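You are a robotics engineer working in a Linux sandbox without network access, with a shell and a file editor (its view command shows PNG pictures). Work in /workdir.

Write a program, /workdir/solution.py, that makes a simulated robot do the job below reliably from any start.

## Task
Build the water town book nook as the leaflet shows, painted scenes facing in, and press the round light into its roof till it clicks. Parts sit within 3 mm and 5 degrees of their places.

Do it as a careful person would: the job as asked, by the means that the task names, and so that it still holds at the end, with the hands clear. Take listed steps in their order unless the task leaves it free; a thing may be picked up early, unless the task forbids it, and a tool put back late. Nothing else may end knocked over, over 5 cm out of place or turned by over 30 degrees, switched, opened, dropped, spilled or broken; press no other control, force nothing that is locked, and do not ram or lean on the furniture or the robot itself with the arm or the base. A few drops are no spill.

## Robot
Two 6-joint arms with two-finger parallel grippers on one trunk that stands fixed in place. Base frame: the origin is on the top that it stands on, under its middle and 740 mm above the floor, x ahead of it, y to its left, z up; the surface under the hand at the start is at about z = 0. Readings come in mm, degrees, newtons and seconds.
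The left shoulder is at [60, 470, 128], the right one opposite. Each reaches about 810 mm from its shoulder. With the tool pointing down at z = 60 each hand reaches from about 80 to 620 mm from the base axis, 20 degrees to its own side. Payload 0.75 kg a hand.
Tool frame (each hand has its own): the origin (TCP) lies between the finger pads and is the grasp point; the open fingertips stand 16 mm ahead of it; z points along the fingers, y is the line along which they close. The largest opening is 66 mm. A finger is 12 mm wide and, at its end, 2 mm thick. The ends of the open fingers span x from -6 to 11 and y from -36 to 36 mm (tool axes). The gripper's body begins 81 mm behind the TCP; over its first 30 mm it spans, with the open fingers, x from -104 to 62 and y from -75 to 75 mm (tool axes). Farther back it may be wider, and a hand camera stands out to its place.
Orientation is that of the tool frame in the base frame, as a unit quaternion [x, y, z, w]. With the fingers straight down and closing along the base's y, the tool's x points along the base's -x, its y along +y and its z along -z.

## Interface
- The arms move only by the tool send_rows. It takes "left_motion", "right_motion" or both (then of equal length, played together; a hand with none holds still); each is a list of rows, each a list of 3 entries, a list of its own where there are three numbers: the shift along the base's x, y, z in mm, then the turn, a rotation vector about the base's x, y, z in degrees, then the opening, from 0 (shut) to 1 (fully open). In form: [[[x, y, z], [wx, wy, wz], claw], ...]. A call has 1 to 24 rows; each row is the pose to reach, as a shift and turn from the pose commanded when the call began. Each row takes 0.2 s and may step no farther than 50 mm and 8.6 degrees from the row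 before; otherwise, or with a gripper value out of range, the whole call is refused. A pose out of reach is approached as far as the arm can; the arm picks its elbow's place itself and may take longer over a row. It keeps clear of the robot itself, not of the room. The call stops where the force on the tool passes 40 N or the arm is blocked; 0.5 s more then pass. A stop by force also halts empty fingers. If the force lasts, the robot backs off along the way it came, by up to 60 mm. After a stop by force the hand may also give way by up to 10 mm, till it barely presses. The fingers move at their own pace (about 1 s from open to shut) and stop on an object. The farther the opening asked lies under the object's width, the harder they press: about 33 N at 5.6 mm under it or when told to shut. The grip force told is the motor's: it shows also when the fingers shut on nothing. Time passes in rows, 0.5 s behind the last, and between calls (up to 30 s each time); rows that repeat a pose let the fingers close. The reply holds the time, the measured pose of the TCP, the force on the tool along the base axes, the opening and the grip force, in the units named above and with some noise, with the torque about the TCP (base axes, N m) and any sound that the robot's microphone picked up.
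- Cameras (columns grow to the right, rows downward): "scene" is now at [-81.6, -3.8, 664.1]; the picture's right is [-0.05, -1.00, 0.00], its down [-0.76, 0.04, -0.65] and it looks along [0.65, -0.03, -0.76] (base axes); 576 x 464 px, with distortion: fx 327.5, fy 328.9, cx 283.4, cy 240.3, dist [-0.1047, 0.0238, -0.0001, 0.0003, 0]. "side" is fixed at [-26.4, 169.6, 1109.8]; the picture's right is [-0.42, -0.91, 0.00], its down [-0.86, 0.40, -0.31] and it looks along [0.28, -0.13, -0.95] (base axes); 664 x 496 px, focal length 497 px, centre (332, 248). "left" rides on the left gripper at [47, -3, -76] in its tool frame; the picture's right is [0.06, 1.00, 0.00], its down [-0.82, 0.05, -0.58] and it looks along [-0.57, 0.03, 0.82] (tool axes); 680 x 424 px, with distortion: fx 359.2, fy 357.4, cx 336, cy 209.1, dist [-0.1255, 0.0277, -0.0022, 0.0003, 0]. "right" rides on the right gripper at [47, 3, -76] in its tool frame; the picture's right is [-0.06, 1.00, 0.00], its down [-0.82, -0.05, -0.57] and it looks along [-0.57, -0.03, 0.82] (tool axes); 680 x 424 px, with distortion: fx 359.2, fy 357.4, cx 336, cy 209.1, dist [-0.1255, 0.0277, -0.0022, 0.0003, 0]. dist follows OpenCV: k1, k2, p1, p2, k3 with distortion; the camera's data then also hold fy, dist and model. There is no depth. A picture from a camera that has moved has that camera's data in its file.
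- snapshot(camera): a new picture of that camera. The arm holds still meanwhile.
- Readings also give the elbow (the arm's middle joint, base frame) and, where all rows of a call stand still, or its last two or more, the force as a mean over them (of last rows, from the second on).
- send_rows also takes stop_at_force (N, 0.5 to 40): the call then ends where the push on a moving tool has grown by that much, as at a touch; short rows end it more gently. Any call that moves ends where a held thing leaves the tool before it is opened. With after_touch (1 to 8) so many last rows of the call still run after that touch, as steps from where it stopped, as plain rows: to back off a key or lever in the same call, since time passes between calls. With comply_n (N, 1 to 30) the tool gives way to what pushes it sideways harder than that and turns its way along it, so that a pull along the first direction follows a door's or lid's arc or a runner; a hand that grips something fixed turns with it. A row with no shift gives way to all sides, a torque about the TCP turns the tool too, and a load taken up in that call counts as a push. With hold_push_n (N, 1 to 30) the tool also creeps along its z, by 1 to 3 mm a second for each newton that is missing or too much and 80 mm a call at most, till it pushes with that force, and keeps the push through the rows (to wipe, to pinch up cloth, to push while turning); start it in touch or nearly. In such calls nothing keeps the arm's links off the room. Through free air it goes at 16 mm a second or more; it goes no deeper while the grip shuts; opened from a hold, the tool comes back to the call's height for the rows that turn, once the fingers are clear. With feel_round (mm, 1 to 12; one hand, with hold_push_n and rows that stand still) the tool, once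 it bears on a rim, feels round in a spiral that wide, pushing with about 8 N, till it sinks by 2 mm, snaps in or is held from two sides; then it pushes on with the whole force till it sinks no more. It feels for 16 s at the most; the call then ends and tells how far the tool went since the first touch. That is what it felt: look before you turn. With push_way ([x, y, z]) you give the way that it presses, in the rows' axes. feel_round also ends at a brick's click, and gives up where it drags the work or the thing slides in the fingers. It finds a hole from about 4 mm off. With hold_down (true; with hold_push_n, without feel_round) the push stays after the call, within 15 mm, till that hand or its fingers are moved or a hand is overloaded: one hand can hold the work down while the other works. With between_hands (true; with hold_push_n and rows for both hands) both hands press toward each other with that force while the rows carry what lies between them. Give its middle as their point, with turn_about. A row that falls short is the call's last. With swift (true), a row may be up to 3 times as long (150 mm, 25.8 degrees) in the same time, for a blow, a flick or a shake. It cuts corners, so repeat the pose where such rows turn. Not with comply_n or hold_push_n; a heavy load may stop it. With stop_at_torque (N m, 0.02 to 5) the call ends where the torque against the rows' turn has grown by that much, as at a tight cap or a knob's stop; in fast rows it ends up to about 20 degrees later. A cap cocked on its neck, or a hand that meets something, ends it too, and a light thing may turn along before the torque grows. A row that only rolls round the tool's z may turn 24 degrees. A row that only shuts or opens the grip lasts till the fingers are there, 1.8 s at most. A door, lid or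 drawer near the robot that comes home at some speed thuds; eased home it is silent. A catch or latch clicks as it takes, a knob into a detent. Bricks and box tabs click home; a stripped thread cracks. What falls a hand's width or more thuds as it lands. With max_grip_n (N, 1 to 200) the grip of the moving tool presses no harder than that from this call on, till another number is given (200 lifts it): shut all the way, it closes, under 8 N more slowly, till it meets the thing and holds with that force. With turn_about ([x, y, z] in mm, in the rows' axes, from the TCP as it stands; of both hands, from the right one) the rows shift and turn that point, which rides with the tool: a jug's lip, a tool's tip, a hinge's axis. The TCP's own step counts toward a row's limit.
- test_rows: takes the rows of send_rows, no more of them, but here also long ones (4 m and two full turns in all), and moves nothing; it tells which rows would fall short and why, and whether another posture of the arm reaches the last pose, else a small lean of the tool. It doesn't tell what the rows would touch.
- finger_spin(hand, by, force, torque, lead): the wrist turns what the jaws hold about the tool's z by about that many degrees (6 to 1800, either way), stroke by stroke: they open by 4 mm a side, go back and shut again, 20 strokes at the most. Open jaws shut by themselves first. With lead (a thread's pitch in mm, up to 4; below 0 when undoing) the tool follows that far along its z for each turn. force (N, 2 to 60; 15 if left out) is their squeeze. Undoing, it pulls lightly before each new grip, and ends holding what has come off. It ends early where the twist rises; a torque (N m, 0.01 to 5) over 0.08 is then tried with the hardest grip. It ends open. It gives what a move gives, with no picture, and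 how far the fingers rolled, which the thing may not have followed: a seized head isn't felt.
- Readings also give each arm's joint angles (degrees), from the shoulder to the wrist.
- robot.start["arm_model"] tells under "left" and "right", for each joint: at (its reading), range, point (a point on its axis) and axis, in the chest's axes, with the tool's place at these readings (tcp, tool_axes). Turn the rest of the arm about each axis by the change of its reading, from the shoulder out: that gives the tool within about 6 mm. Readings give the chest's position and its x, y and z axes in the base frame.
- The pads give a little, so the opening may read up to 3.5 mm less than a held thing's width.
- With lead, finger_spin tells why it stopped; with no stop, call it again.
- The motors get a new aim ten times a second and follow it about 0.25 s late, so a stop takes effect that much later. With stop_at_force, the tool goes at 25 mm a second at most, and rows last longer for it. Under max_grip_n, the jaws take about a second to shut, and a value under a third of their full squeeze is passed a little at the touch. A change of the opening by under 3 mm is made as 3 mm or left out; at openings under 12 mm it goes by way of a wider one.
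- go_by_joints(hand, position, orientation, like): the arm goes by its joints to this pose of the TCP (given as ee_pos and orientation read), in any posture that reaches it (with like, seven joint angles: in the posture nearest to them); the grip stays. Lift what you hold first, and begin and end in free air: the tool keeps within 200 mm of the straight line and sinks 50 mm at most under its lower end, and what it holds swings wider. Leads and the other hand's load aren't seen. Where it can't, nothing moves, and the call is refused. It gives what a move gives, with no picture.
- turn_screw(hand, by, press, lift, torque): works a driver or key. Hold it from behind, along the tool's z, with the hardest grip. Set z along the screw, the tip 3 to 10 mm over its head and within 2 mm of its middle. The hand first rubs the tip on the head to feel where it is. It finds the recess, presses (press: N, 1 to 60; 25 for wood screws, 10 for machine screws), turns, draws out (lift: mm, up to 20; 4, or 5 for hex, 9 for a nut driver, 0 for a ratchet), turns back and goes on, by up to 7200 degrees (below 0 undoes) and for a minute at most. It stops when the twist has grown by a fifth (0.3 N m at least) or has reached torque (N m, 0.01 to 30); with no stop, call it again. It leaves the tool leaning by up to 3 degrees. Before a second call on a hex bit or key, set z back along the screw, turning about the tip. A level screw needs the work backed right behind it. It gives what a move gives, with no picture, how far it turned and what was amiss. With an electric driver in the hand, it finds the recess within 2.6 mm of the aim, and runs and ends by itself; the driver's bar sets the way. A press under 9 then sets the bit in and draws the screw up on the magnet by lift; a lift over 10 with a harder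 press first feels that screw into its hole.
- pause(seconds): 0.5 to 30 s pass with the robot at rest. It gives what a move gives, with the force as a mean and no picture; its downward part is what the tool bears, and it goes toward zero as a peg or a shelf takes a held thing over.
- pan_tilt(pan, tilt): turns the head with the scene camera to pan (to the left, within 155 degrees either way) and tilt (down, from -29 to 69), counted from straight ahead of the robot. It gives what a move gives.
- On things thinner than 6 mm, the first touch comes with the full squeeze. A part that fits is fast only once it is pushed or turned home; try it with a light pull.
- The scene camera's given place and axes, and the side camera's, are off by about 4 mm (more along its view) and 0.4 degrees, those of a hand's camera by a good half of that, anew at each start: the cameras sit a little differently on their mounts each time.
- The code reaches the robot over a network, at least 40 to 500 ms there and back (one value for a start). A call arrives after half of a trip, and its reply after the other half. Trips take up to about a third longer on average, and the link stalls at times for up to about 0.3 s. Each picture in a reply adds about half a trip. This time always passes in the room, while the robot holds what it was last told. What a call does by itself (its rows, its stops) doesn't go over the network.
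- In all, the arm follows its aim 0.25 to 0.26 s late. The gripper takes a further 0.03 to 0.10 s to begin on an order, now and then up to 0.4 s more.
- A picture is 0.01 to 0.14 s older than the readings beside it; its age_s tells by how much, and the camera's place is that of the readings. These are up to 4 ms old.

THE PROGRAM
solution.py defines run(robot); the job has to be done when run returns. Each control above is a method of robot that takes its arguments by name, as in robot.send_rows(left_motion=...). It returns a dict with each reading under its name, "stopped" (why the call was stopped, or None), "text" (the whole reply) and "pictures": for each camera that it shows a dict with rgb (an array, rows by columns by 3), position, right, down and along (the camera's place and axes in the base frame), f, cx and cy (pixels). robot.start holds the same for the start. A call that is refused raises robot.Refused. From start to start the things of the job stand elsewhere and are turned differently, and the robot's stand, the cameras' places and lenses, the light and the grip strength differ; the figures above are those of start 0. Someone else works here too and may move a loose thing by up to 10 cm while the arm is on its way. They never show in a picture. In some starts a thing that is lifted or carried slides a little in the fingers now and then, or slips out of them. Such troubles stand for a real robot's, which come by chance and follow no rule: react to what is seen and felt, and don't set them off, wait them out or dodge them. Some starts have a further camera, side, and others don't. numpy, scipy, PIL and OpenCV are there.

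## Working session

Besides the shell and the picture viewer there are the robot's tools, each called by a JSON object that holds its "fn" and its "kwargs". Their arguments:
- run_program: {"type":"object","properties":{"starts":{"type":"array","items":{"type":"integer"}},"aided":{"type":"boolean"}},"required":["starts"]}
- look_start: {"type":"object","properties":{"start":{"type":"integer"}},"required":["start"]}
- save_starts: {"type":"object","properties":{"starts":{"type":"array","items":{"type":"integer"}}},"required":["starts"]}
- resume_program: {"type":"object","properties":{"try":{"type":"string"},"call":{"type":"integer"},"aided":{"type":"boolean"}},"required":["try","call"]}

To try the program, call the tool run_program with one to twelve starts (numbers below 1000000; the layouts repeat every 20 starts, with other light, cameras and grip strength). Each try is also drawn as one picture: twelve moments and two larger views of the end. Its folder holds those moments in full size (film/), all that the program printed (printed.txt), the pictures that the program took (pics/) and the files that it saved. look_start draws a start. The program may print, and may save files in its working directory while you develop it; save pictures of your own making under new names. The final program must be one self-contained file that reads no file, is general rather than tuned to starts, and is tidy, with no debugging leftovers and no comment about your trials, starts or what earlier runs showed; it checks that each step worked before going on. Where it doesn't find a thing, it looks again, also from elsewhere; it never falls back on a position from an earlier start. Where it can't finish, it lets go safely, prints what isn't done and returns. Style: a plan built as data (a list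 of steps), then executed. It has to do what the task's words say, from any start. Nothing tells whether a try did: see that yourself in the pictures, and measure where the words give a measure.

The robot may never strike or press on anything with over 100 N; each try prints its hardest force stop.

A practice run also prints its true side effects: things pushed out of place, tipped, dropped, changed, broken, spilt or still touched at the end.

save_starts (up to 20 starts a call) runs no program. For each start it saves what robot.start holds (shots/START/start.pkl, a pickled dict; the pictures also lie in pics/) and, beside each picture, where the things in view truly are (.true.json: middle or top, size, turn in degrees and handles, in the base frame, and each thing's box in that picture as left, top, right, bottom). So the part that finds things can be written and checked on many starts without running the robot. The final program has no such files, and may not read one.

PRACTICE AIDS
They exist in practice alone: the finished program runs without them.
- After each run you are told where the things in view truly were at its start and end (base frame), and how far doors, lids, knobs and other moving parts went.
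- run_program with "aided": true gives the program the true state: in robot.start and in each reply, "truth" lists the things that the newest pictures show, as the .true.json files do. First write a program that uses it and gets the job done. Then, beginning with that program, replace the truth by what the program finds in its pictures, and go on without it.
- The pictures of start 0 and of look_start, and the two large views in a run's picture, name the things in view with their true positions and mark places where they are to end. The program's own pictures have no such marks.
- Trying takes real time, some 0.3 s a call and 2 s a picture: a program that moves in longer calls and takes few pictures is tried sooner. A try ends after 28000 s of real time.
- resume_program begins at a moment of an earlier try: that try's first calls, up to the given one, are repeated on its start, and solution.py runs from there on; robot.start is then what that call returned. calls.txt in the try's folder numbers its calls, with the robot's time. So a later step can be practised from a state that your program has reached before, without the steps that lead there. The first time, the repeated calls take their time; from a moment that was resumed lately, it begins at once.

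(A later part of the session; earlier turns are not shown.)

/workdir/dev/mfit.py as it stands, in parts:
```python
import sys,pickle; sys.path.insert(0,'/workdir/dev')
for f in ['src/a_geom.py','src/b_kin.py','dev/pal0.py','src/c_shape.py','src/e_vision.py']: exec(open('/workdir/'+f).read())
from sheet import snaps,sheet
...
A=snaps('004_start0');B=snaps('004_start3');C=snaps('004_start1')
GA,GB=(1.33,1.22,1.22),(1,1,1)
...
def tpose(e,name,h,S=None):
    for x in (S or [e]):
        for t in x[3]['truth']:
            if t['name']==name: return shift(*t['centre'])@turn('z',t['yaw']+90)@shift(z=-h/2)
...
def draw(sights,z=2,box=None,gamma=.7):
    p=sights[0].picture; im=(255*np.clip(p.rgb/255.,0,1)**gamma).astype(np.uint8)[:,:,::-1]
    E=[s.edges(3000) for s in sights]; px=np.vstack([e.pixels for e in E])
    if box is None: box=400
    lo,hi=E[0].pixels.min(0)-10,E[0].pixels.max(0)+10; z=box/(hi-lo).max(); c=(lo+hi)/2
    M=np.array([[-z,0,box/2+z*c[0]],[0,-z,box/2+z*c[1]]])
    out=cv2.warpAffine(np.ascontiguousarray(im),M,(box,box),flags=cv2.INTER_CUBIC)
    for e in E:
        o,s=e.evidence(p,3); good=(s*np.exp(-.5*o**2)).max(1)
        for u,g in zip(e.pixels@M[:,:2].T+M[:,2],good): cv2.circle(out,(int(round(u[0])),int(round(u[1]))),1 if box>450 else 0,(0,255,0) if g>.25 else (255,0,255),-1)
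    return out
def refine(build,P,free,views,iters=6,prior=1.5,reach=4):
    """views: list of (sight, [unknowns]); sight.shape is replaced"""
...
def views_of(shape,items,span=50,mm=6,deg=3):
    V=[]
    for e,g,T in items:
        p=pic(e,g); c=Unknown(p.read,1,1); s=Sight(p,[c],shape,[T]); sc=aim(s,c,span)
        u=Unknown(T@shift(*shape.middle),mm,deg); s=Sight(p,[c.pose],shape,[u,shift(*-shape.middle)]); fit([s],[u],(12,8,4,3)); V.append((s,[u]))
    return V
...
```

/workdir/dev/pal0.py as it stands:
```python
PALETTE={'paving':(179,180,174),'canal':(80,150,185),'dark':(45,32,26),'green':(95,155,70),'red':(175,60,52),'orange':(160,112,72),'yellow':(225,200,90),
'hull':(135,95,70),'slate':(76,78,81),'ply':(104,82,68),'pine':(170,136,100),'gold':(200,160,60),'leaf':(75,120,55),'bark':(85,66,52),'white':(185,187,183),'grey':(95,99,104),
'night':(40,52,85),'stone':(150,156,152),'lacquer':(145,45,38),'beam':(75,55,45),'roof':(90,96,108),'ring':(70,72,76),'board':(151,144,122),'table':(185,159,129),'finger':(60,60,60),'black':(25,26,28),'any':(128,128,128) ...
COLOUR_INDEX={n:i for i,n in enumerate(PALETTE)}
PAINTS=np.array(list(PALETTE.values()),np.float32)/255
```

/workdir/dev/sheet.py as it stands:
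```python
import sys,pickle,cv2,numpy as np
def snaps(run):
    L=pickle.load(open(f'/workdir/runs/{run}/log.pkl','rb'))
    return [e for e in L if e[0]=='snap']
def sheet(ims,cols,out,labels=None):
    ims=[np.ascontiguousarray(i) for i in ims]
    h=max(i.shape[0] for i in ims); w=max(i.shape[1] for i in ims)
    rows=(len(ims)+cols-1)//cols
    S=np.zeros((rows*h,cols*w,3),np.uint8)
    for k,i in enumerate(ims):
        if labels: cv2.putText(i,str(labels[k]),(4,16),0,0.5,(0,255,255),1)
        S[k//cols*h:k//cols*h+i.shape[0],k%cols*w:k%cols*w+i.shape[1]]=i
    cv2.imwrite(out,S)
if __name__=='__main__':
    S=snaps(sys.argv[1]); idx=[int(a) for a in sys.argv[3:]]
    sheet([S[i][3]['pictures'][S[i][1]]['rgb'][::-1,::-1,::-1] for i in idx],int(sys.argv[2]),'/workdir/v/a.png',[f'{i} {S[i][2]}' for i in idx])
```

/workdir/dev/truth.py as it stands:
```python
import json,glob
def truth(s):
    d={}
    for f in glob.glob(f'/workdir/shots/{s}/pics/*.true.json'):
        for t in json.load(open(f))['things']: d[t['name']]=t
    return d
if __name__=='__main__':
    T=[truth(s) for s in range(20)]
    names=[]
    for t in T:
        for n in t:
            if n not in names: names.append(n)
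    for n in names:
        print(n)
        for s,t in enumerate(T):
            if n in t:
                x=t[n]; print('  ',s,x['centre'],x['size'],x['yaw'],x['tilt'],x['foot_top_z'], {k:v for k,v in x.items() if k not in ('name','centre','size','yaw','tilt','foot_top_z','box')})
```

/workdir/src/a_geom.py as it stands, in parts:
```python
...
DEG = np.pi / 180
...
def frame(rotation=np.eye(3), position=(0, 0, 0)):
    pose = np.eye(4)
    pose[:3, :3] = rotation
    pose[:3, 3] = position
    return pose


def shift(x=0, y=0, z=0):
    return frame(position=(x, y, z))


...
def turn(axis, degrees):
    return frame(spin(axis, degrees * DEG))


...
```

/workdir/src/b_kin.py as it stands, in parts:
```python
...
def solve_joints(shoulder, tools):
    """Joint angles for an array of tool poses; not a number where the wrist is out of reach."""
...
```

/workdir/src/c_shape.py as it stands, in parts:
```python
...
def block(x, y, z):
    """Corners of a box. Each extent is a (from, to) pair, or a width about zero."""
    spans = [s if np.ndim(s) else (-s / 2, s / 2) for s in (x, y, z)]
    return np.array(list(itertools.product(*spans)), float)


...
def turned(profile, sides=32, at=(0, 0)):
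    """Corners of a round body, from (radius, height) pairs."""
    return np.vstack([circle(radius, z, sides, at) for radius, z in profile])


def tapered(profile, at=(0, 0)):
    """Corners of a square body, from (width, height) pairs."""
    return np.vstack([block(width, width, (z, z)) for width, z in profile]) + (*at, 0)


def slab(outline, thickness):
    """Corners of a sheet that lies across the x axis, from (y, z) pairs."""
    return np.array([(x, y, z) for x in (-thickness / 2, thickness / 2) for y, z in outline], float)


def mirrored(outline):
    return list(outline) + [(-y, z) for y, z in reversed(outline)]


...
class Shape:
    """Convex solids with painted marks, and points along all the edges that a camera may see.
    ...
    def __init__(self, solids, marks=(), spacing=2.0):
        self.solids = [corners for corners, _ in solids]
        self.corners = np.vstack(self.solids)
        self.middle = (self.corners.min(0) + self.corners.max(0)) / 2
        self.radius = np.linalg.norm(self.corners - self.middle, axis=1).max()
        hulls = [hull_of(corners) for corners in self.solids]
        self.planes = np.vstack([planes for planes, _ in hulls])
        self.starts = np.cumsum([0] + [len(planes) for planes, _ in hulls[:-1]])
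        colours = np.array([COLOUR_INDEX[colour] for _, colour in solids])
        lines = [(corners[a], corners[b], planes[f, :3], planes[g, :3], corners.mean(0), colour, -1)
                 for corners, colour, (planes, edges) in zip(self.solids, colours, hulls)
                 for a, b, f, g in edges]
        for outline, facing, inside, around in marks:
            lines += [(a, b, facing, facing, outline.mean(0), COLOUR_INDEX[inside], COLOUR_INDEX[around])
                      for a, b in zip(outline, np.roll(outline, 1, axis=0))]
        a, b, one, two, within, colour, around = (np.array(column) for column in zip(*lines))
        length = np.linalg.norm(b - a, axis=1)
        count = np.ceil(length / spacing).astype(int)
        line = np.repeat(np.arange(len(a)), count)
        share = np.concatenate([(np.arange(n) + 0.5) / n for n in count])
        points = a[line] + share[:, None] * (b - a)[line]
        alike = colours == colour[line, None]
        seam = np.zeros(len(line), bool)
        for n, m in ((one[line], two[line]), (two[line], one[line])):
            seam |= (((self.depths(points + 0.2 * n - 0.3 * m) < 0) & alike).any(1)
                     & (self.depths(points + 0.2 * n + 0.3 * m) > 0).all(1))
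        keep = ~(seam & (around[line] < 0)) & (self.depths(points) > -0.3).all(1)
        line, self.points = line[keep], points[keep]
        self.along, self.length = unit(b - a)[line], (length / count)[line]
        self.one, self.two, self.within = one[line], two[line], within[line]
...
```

View /workdir/v/b.png

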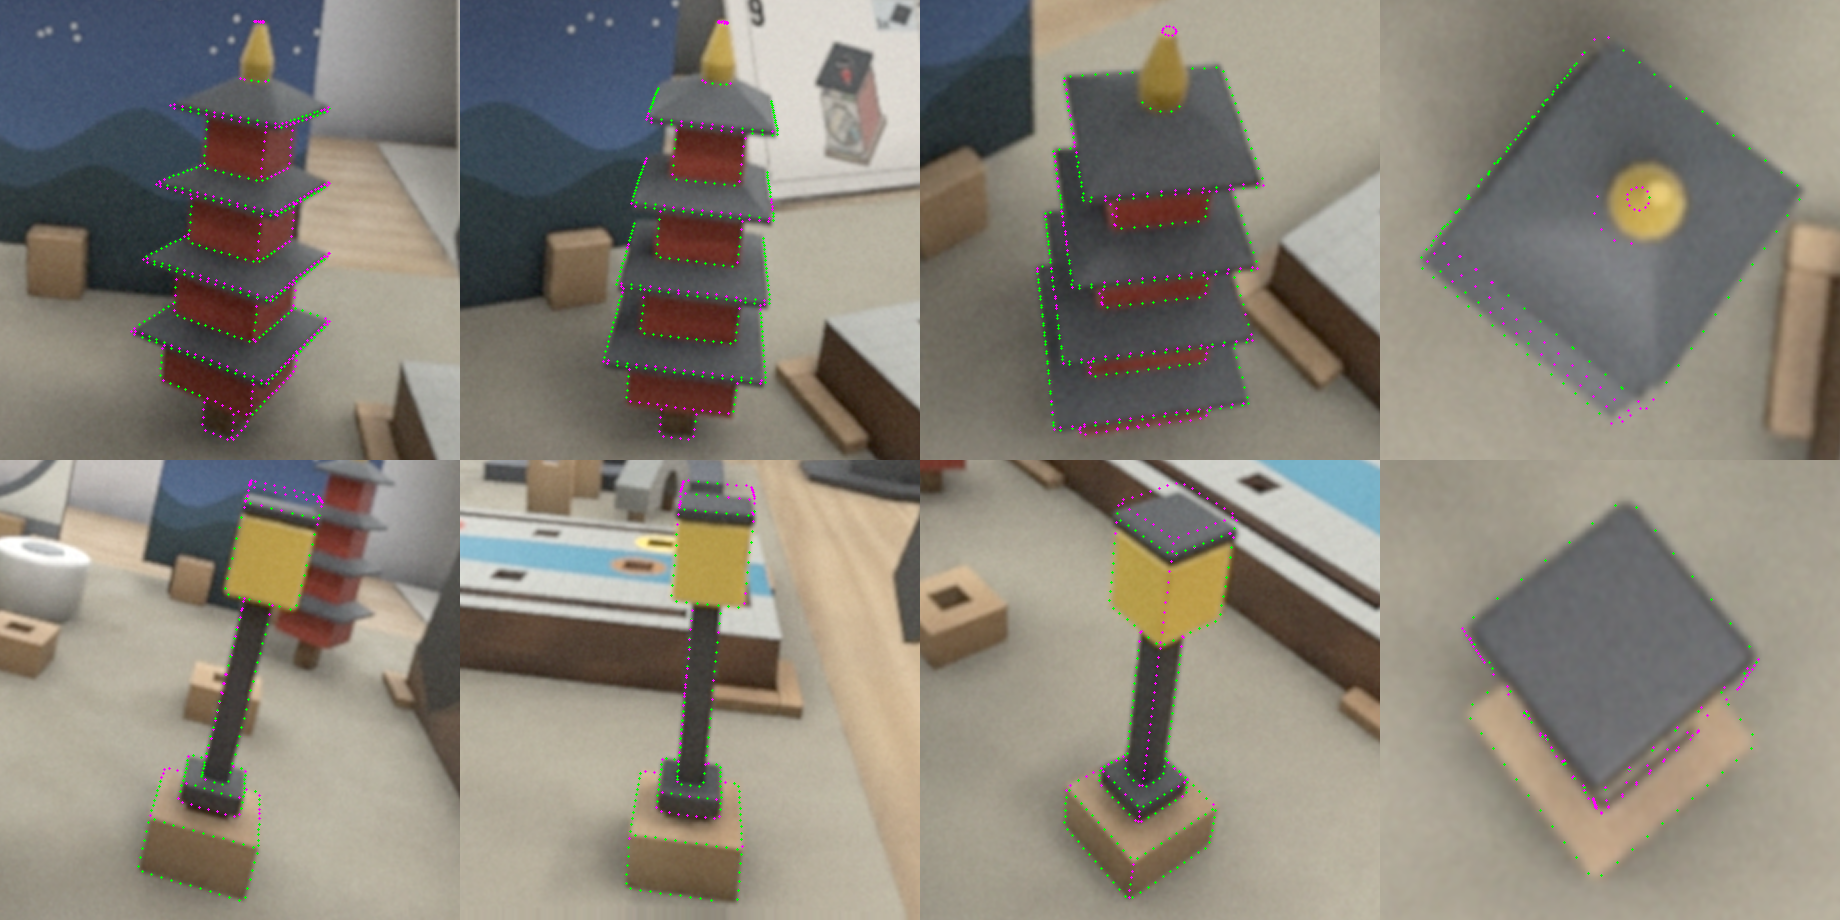

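View /workdir/v/a.png

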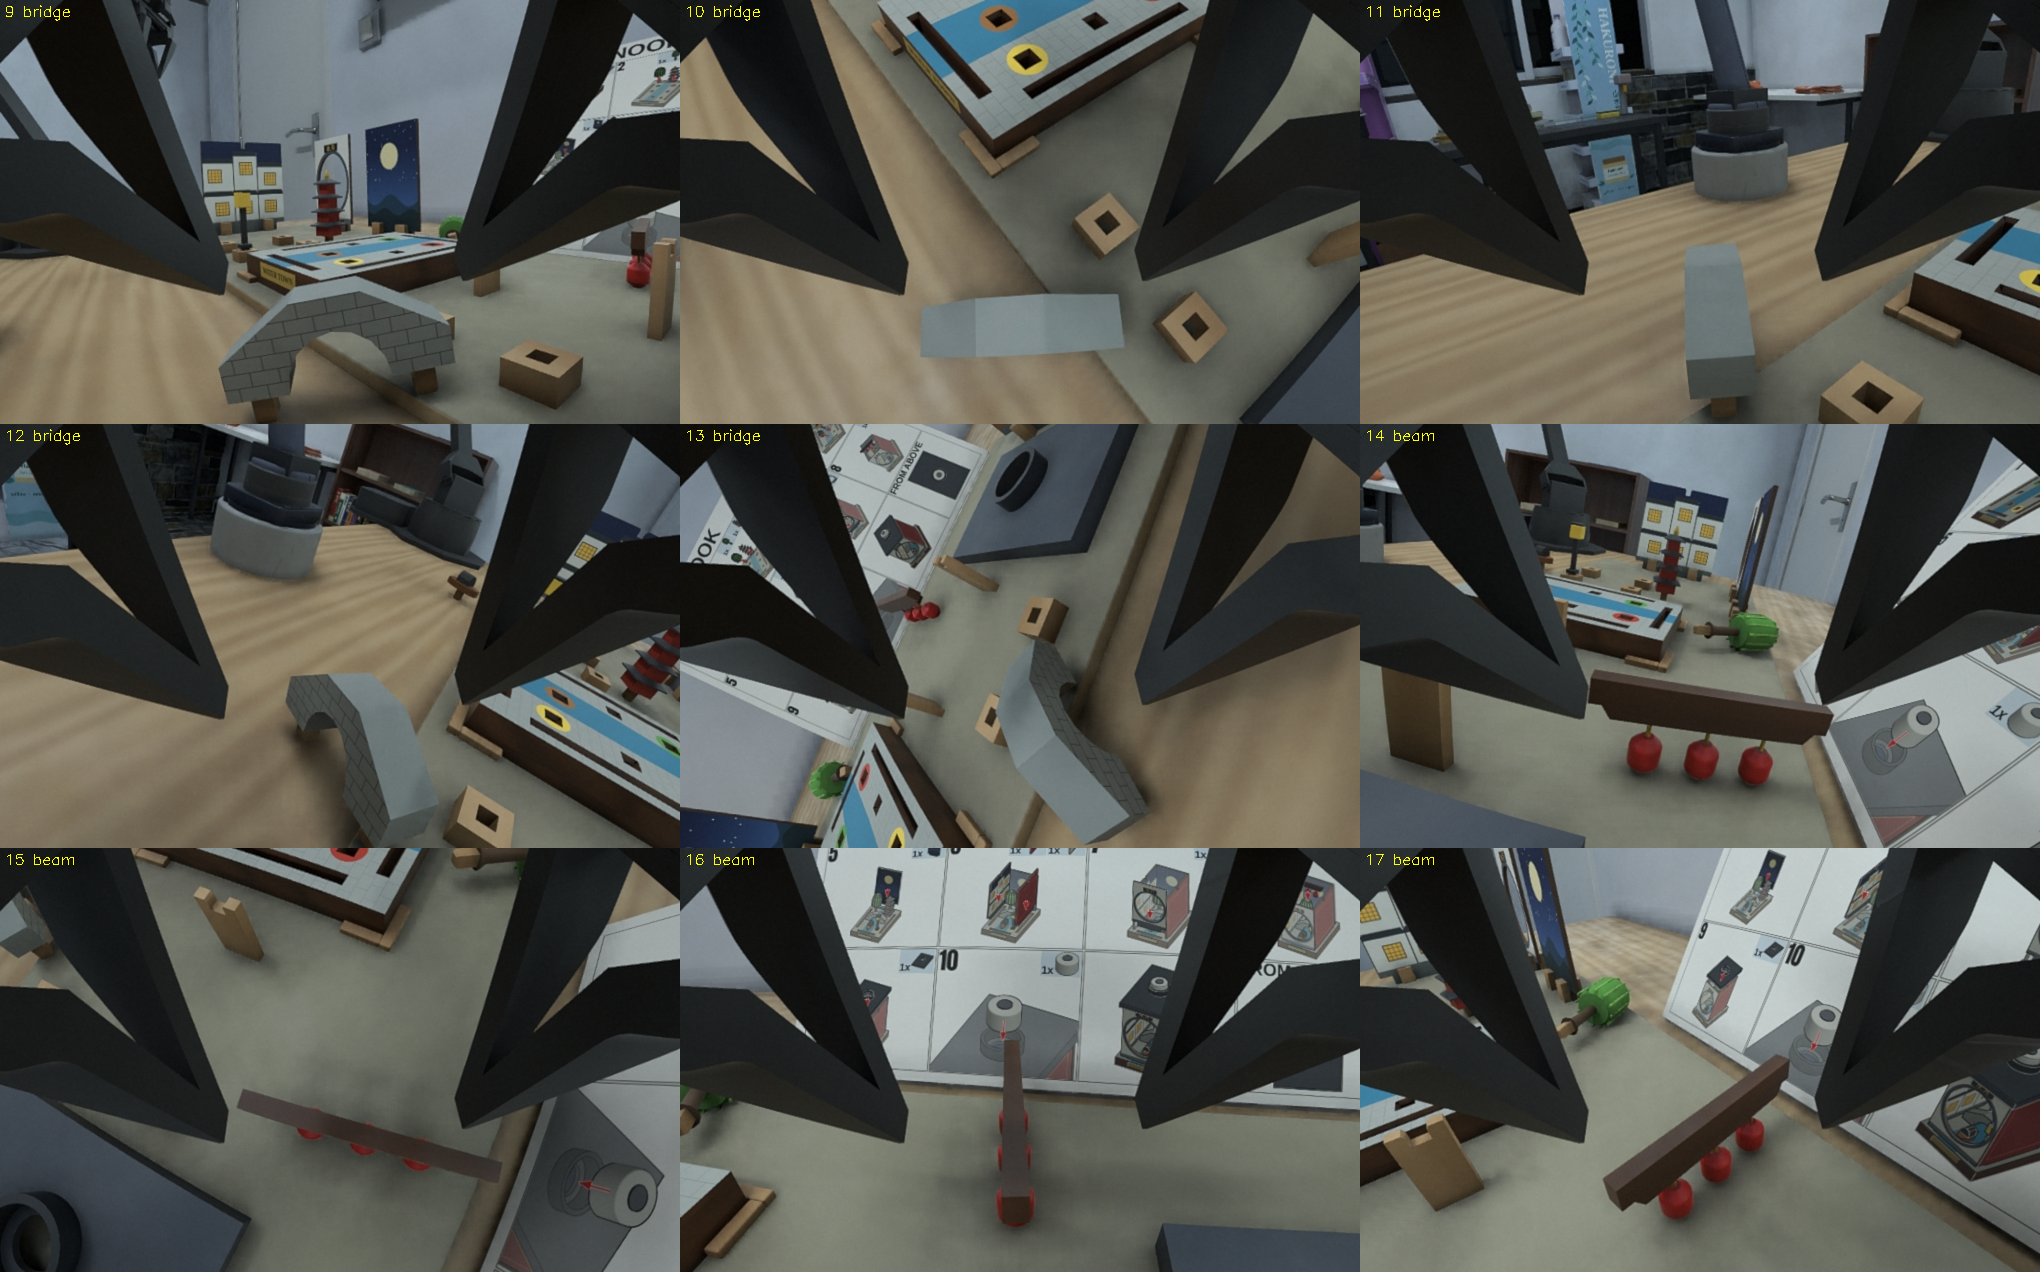

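```bash
cd /workdir && cat > dev/m3.py <<'E'
exec(open('/workdir/dev/mfit.py').read())
def bridge(P):
    ys=P['r']*np.cos(np.radians([0,22.5,45,67.5,90])); zs=14+P['rz']*np.sin(np.radians([0,22.5,45,67.5,90]))
    top=lambda y:np.interp(y,[0,P['y1'],40],[46,P['z1'],P['z2']])
    S=[]
    for s in(-1,1):
        S.append((tapered([(8,0),(8,14)],(0,30*s)),'ply'))
        S.append((slab([(s*y,z) for y,z in[(ys[0],14),(40,14),(40,P['z2']),(P['y1'],P['z1']),(ys[0],top(ys[0]))]],20),'stone'))
        for k in range(4): S.append((slab([(s*y,z) for y,z in[(ys[k],zs[k]),(ys[k+1],zs[k+1]),(ys[k+1],top(ys[k+1])),(ys[k],top(ys[k]))]],20),'stone'))
    return Shape(S)
P=dict(r=17,rz=17,y1=21,z1=40,z2=26)
V=views_of(bridge(P),[(e,GA,tpose(e,'arched bridge',46)@shift(z=23)@turn('x',9)@shift(z=-23)) for e in A[9:14]],deg=4)
P=refine(bridge,P,list(P),V,10,reach=4)
ims=[draw([v[0]],box=400) for v in V]
def beam(P):
    S=[(block(P['t'],105,(P['z1'],44)),'beam'),(slab(mirrored([(P['l2'],P['z0']),(P['l1'],P['z1'])]),P['t']),'beam')]
    for y in(-P['d'],0,P['d']): S.append((turned([(P['r0'],0),(7.5,P['a']),(7.5,P['h']-P['a']),(P['r0'],P['h'])],16,(0,y)),'red'))
    return Shape(S)
P=dict(t=8,z1=33,z0=27,l1=47,l2=45,d=26,r0=4,a=4,h=19)
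V=views_of(beam(P),[(e,GA,tpose(e,'lantern beam',44)) for e in A[14:18]])
P=refine(beam,P,list(P),V,10,reach=4)
ims+=[draw([v[0]],box=400) for v in V]
sheet(ims,5,'v/b.png')
E
python dev/m3.py; python dev/sheet.py 004_start0 3 18 19 21 23 24 26
```

```text
r=17.45(0.11) rz=17.57(0.13) y1=21.49(0.26) z1=40.33(0.19) z2=22.97(0.20)
match [np.float64(0.42), np.float64(0.93), np.float64(0.82), np.float64(0.33), np.float64(0.57)]
t=8.08(0.10) z1=32.45(0.19) z0=26.49(0.19) l1=46.95(0.35) l2=43.03(0.33) d=25.98(1.50) r0=4.16(1.50) a=4.00(1.50) h=19.16(1.50)
match [np.float64(0.62), np.float64(0.75), np.float64(0.6), np.float64(0.62)]
```

View /workdir/v/b.png

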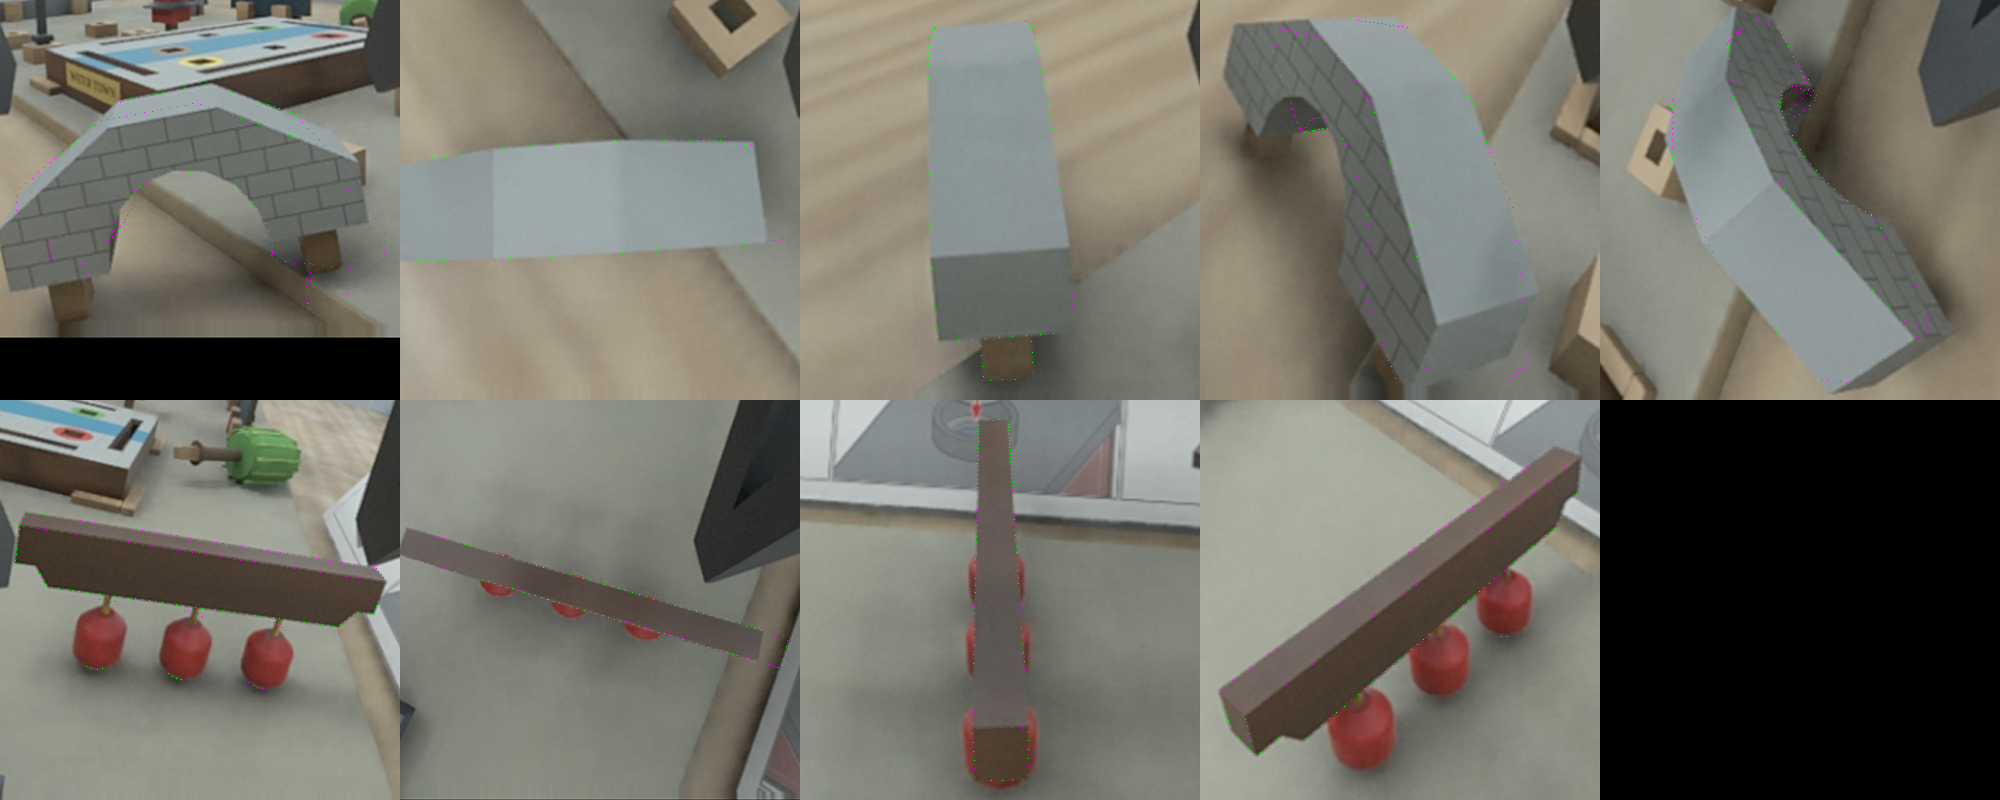

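View /workdir/v/a.png

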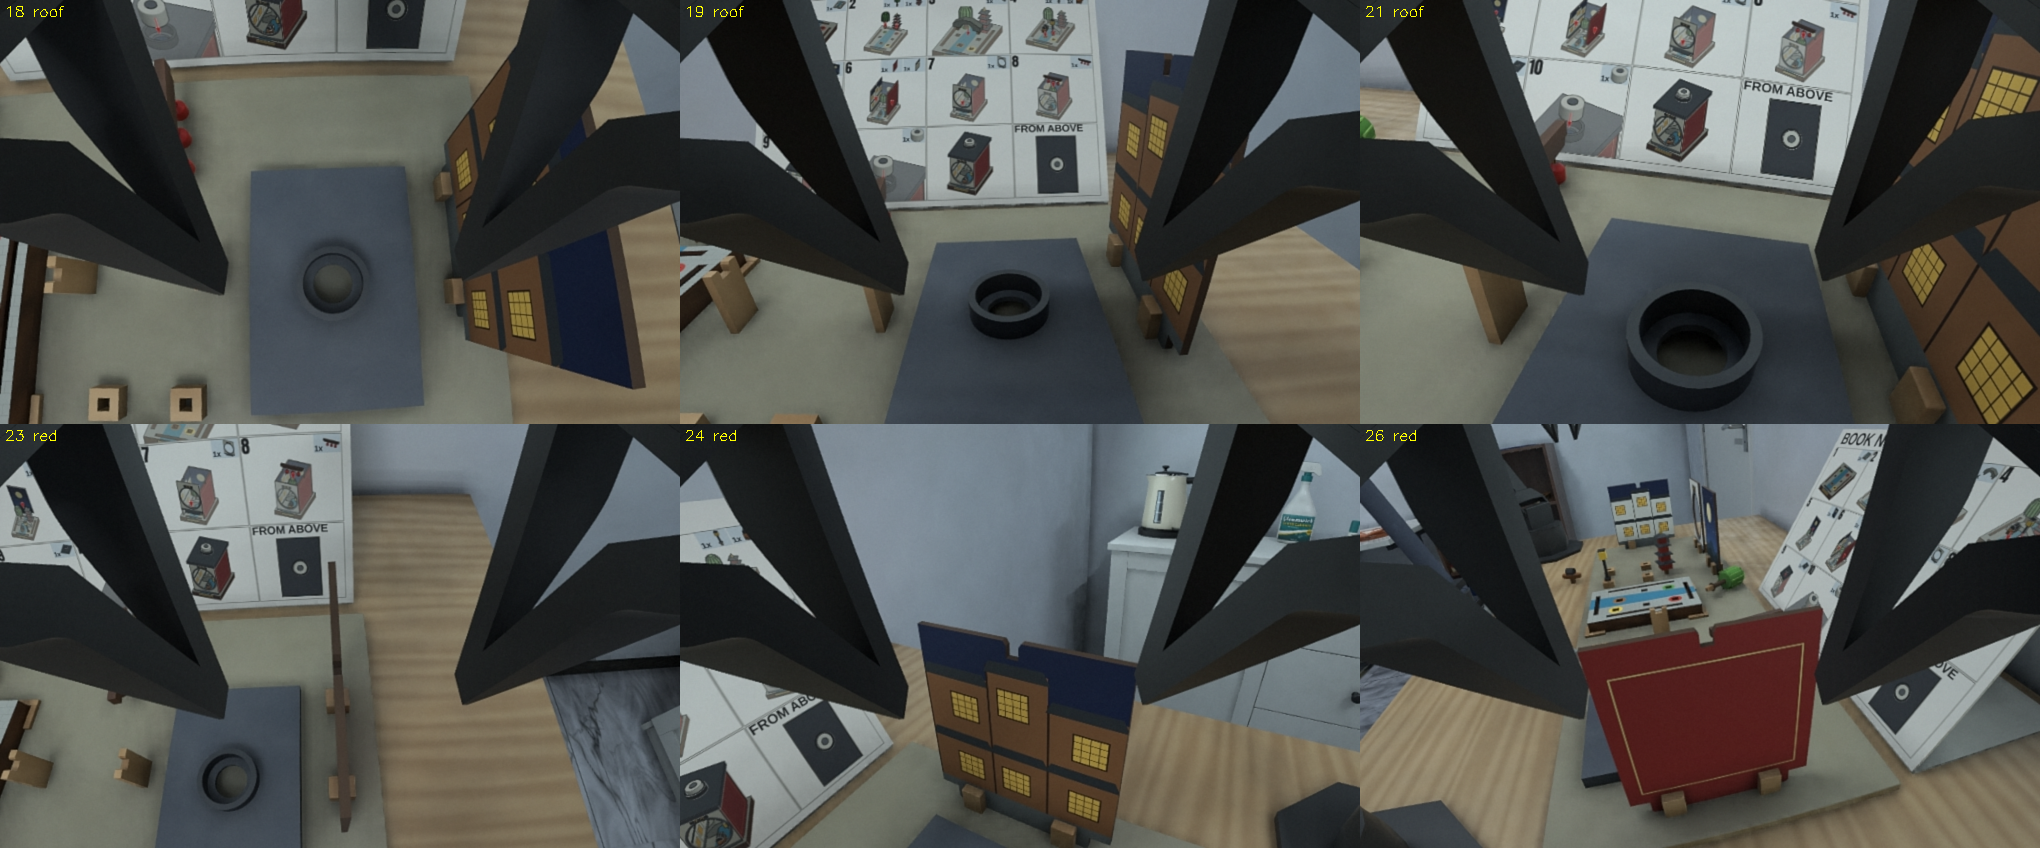

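```bash
cd /workdir && cat > dev/k3.py <<'E'
import pickle,sys
for f in ['src/a_geom.py','src/b_kin.py']: exec(open('/workdir/'+f).read())
np.set_printoptions(suppress=True,linewidth=250,precision=2)
SH={'left':np.array([60,470,128.]),'right':np.array([60,-470,128.])}
L=pickle.load(open('runs/005_start1/log.pkl','rb'))
M=[e for e in L if e[0]=='move'][-45*6:]
h=M[0][1]; print(h,len(M))
for j in range(6):
    E=M[j*45:j*45+45]
    qc=np.array([solve_joints(SH[h],e[2]) for e in E])/DEG
    qm=np.array([solve_joints(SH[h],frame(Rotation.from_quat(e[3][h+'_orientation']).as_matrix(),e[3][h+'_ee_pos'])) for e in E])/DEG
    print(j,'got',(qm[:,j]-qc[0,j]).round(2))
print(M[5][3]['text'])
print(np.diff([e[3]['clock'] for e in M[:10]]))
L=pickle.load(open('runs/005_start0/log.pkl','rb'))
M=L[-6*32:]
h=M[0][1]
for j in range(6):
    E=M[j*32:j*32+32]
    qc=np.array([solve_joints(SH[h],e[2]) for e in E])/DEG
    qm=np.array([solve_joints(SH[h],frame(Rotation.from_quat(e[3][h+'_orientation']).as_matrix(),e[3][h+'_ee_pos'])) for e in E])/DEG
    print(j,(qm[:,j]-qc[16,j]).round(2))
E
python dev/k3.py; python - <<'E'
import sys; sys.path.insert(0,'/workdir/dev')
from truth import truth
import numpy as np
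for s in range(20):
    t=truth(s); p=np.array(t['nook plinth']['centre'])
    print(s,p[:2],[(np.array(t[n]['centre'])-p)[:2].tolist()+[t[n]['yaw']] for n in('book nook leaflet','nook roof','night sky panel','lamp post')])
E
```

```text
right 270
0 got [-0.37 -0.37 -0.35 -0.34 -0.3  -0.18 -0.11  0.01  0.02  0.04  0.17  0.37  0.39  0.45  0.59  0.8   0.82  0.92  0.97  1.04  1.04  1.06  1.08  1.08  1.03  1.05  1.06  1.05  1.05  1.01  1.01  1.03  0.85  0.84  0.62  0.61  0.45  0.43  0.38  0.27  0.25
  0.15  0.03 -0.13 -0.14]
1 got [-0.53 -0.55 -0.53 -0.49 -0.51 -0.49 -0.49 -0.5  -0.42 -0.39 -0.39 -0.21 -0.2  -0.17 -0.17 -0.    0.03  0.04  0.04  0.45  0.47  0.5   0.46  0.49  0.51  0.48  0.52  0.52  0.51  0.49  0.49  0.47  0.48  0.49  0.44  0.45  0.45  0.4   0.39  0.38  0.39
  0.26  0.15  0.14  0.12]
2 got [0.74 0.77 0.89 0.93 1.34 1.37 1.33 1.33 1.32 1.41 1.69 1.78 1.99 2.25 2.36 2.37 2.36 2.36 2.35 2.46 2.74 2.77 2.76 2.76 2.71 2.71 2.36 2.39 2.25 2.27 2.15 2.08 1.95 1.87 1.8  1.76 1.59 1.38 1.2  1.07 1.25 1.23 1.25 1.18 1.16]
3 got [0.41 0.38 0.6  0.68 0.6  0.68 0.68 1.08 1.08 1.08 1.08 1.29 1.29 1.22 1.22 1.74 1.81 1.81 1.8  1.81 2.17 2.17 2.12 2.12 2.12 2.12 1.91 1.88 1.88 1.89 1.33 1.33 1.33 1.33 1.04 1.04 1.15 1.12 1.13 0.46 0.46 0.54 0.54 0.32 0.31]
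4 got [-0.43 -0.42 -0.53 -0.13 -0.12 -0.11 -0.11 -0.09  0.14  0.17  0.15  0.39  0.36  0.43  0.43  0.57  0.57  0.92  1.08  1.09  1.07  1.07  1.07  1.07  1.06  1.08  1.17  1.21  0.55  0.33  0.34  0.34  0.35  0.35  0.37  0.59 -0.44 -0.22 -0.24 -0.25 -0.25
 -0.15  0.05 -0.63 -0.63]
5 got [-0.48 -0.49 -0.49 -0.5  -0.28 -0.3  -0.3  -0.21 -0.21 -0.21 -0.21 -0.1  -0.13 -0.13  0.41  0.38  0.65  0.65  0.57  0.58  0.58  0.57  0.7   0.7   0.7   0.7   0.7   0.76  0.75  0.77  0.61  0.38  0.38  0.38  0.38  0.24  0.16  0.17  0.29  0.29  0.3
  0.21 -0.25 -0.25 -0.25]
clock: 28.1
left_ee_pos: [199.7, 380.3, 301.6]
left_orientation: [0.257, 0.966, -0.004, 0.001]
left_wrist_force: [-0.2, -1.5, 1.3]
left_torque: [0.0, 0.02, 0.08]
left_gripper_width: 66.0
left_grip_force: 0.1
left_joint angles: [32.2, -34.3, 0.0, 106.5, 0.4, 107.7, 2.5]
left_elbow: [-41.9, 534.2, 409.3]
right_ee_pos: [327.6, -38.0, 136.3]
right_orientation: [-0.174, 0.977, 0.022, 0.121]
right_wrist_force: [0.3, -0.8, -1.5]
right_torque: [0.07, 0.08, 0.04]
right_gripper_width: 66.0
right_grip_force: 0.1
right_joint angles: [61.9, 23.6, 0.0, 75.8, -9.9, 70.3, 44.2]
right_elbow: [142.3, -316.0, 379.0]
right joints allow a turn about the tool's z of: [130.0, -220.0]
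chest position: [0.0, 0.0, 128.1]
chest axes: [[1.0, 0.0, 0.0], [0.0, 1.0, 0.0], [0.0, 0.0, 1.0]]
head pan, tilt: [-2.4, 62.1]
[1.  1.  1.  1.1 1.  1.  1.  1.  1.1]
0 [ 1.38  1.38  1.38  1.39  1.39  1.39  1.39  1.39  1.36  1.37  1.37  1.38  1.48  1.54  1.55  1.55  0.18  0.15  0.13  0.13  0.13  0.11  0.08  0.08  0.05  0.04  0.02  0.02 -0.32 -0.32 -0.34 -0.38]
1 [ 0.36  0.51  0.51  0.51  0.69  0.68  0.7   0.72  0.79  0.77  0.76  0.79  1.05  1.09  1.12  1.14  0.73  0.63  0.6   0.59  0.6   0.6   0.54  0.53  0.58  0.49  0.47  0.49  0.13  0.07  0.08 -0.01]
2 [1.97 2.02 2.08 2.08 2.12 2.01 1.97 1.96 1.97 1.97 2.02 2.02 2.47 2.53 2.59 2.41 1.33 1.03 0.96 0.91 0.95 0.91 0.86 0.85 0.93 0.84 0.78 0.81 0.5  0.48 0.43 0.36]
3 [1.56 1.73 1.73 1.73 1.8  1.8  1.73 1.83 1.83 1.82 1.82 1.82 2.41 2.49 2.41 2.41 0.52 0.52 0.52 0.52 0.52 0.52 0.52 0.52 0.52 0.52 0.52 0.52 0.25 0.25 0.25 0.26]
4 [ 0.83  0.9   0.89  0.87  0.87  0.86  0.86  0.83  0.83  0.82  0.95  0.95  1.25  1.25  1.23  1.23 -0.29 -0.37 -0.33 -0.33 -0.32 -0.44 -0.42 -0.41 -0.3  -0.27 -0.41 -0.39 -0.97 -0.99 -1.   -1.  ]
5 [ 1.05  1.05  1.08  1.07  1.07  1.07  1.07  1.08  1.09  1.07  1.07  1.07  1.32  1.32  1.32  1.33  0.16  0.16  0.16  0.16  0.06  0.05  0.05  0.05  0.05  0.06  0.06  0.1  -0.65 -0.59 -0.59 -0.59]
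0 [320. -35.] [[305.0, -200.0, -90.0], [10.0, -290.0, -90.0], [155.0, 135.0, -90.0], [-65.0, 135.0, -90.0]]
1 [320. -35.] [[305.0, -200.0, -90.0], [10.0, -290.0, -90.0], [155.0, 135.0, -90.0], [-65.0, 135.0, -90.0]]
2 [320. -35.] [[305.0, -200.0, -90.0], [10.0, -290.0, -90.0], [155.0, 135.0, -90.0], [-65.0, 135.0, -90.0]]
3 [320. -35.] [[305.0, -200.0, -90.0], [10.0, -290.0, -90.0], [155.0, 135.0, -90.0], [-65.0, 135.0, -90.0]]
4 [320.  65.] [[305.0, -200.0, -90.0], [73.0, -256.0, -61.0], [155.0, 135.0, -90.0], [-65.0, 135.0, -90.0]]
5 [320. -35.] [[305.0, -200.0, -90.0], [10.0, -290.0, -90.0], [155.0, 135.0, -90.0], [-65.0, 135.0, -90.0]]
6 [320. -35.] [[306.0, -205.0, -89.0], [10.0, -290.0, -90.0], [155.0, 135.0, -90.0], [-65.0, 135.0, -90.0]]
7 [320. -35.] [[305.0, -200.0, -90.0], [120.0, -166.0, 1.0], [155.0, 135.0, -90.0], [-65.0, 135.0, -90.0]]
8 [320.  15.] [[305.0, -200.0, -90.0], [10.0, -290.0, -90.0], [155.0, 135.0, -90.0], [-65.0, 135.0, -90.0]]
9 [320. -85.] [[305.0, -200.0, -90.0], [10.0, -290.0, -90.0], [155.0, 135.0, -90.0], [-65.0, 135.0, -90.0]]
10 [320. -35.] [[305.0, -200.0, -90.0], [10.0, -290.0, -90.0], [155.0, 135.0, -90.0], [-65.0, 135.0, -90.0]]
11 [320. -35.] [[305.0, -200.0, -90.0], [10.0, -290.0, -90.0], [155.0, 135.0, -90.0], [-65.0, 135.0, -90.0]]
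12 [320. -35.] [[305.0, -200.0, -90.0], [36.0, -293.0, -84.0], [155.0, 135.0, -90.0], [-65.0, 135.0, -90.0]]
13 [320. -35.] [[304.0, -214.0, -90.0], [10.0, -290.0, -90.0], [155.0, 135.0, -90.0], [-65.0, 135.0, -90.0]]
14 [320. -35.] [[305.0, -200.0, -90.0], [43.0, -294.0, 83.0], [155.0, 135.0, -90.0], [-65.0, 135.0, -90.0]]
15 [320. -35.] [[305.0, -200.0, -90.0], [10.0, -290.0, -90.0], [155.0, 135.0, -90.0], [-65.0, 135.0, -90.0]]
16 [320.  65.] [[305.0, -197.0, -90.0], [10.0, -290.0, -90.0], [155.0, 135.0, -90.0], [-65.0, 135.0, -90.0]]
17 [320. -35.] [[305.0, -200.0, -90.0], [10.0, -290.0, -90.0], [155.0, 135.0, -90.0], [-65.0, 135.0, -90.0]]
18 [320. -35.] [[305.0, -200.0, -90.0], [10.0, -290.0, -90.0], [155.0, 135.0, -90.0], [-65.0, 135.0, -90.0]]
19 [320. -35.] [[305.0, -200.0, -90.0], [10.0, -290.0, -90.0], [155.0, 135.0, -90.0], [-65.0, 135.0, -90.0]]
```

```bash
cd /workdir && python - <<'E'
s=open('src/c_shape.py').read()
s=s.replace("""        lines = [(corners[a], corners[b], planes[f, :3], planes[g, :3], corners.mean(0), colour, -1)
                 for corners, colour, (planes, edges) in zip(self.solids, colours, hulls)
                 for a, b, f, g in edges]
        for outline, facing, inside, around in marks:
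            lines += [(a, b, facing, facing, outline.mean(0), COLOUR_INDEX[inside], COLOUR_INDEX[around])
                      for a, b in zip(outline, np.roll(outline, 1, axis=0))]
        a, b, one, two, within, colour, around = (np.array(column) for column in zip(*lines))
""","""        lines = [(corners[a], corners[b], planes[f, :3], planes[g, :3], corners.mean(0), colours[k], -1, k)
                 for k, (corners, (planes, edges)) in enumerate(zip(self.solids, hulls))
                 for a, b, f, g in edges]
        for outline, facing, inside, around in marks:
            lines += [(a, b, facing, facing, outline.mean(0), COLOUR_INDEX[inside], COLOUR_INDEX[around], -1)
                      for a, b in zip(outline, np.roll(outline, 1, axis=0))]
        a, b, one, two, within, colour, around, owner = (np.array(column) for column in zip(*lines))
""")
s=s.replace("alike = colours == colour[line, None]","alike = (colours == colour[line, None]) & (np.arange(len(solids)) != owner[line, None])")
open('src/c_shape.py','w').write(s)
s=open('dev/mfit.py').read()
s=s.replace("1 if box>450 else 0","1")
open('dev/mfit.py','w').write(s)
E
python dev/sheet.py 004_start3 3 20 21 23 24 26 27 29 30 31
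```

```text
(no output)
```

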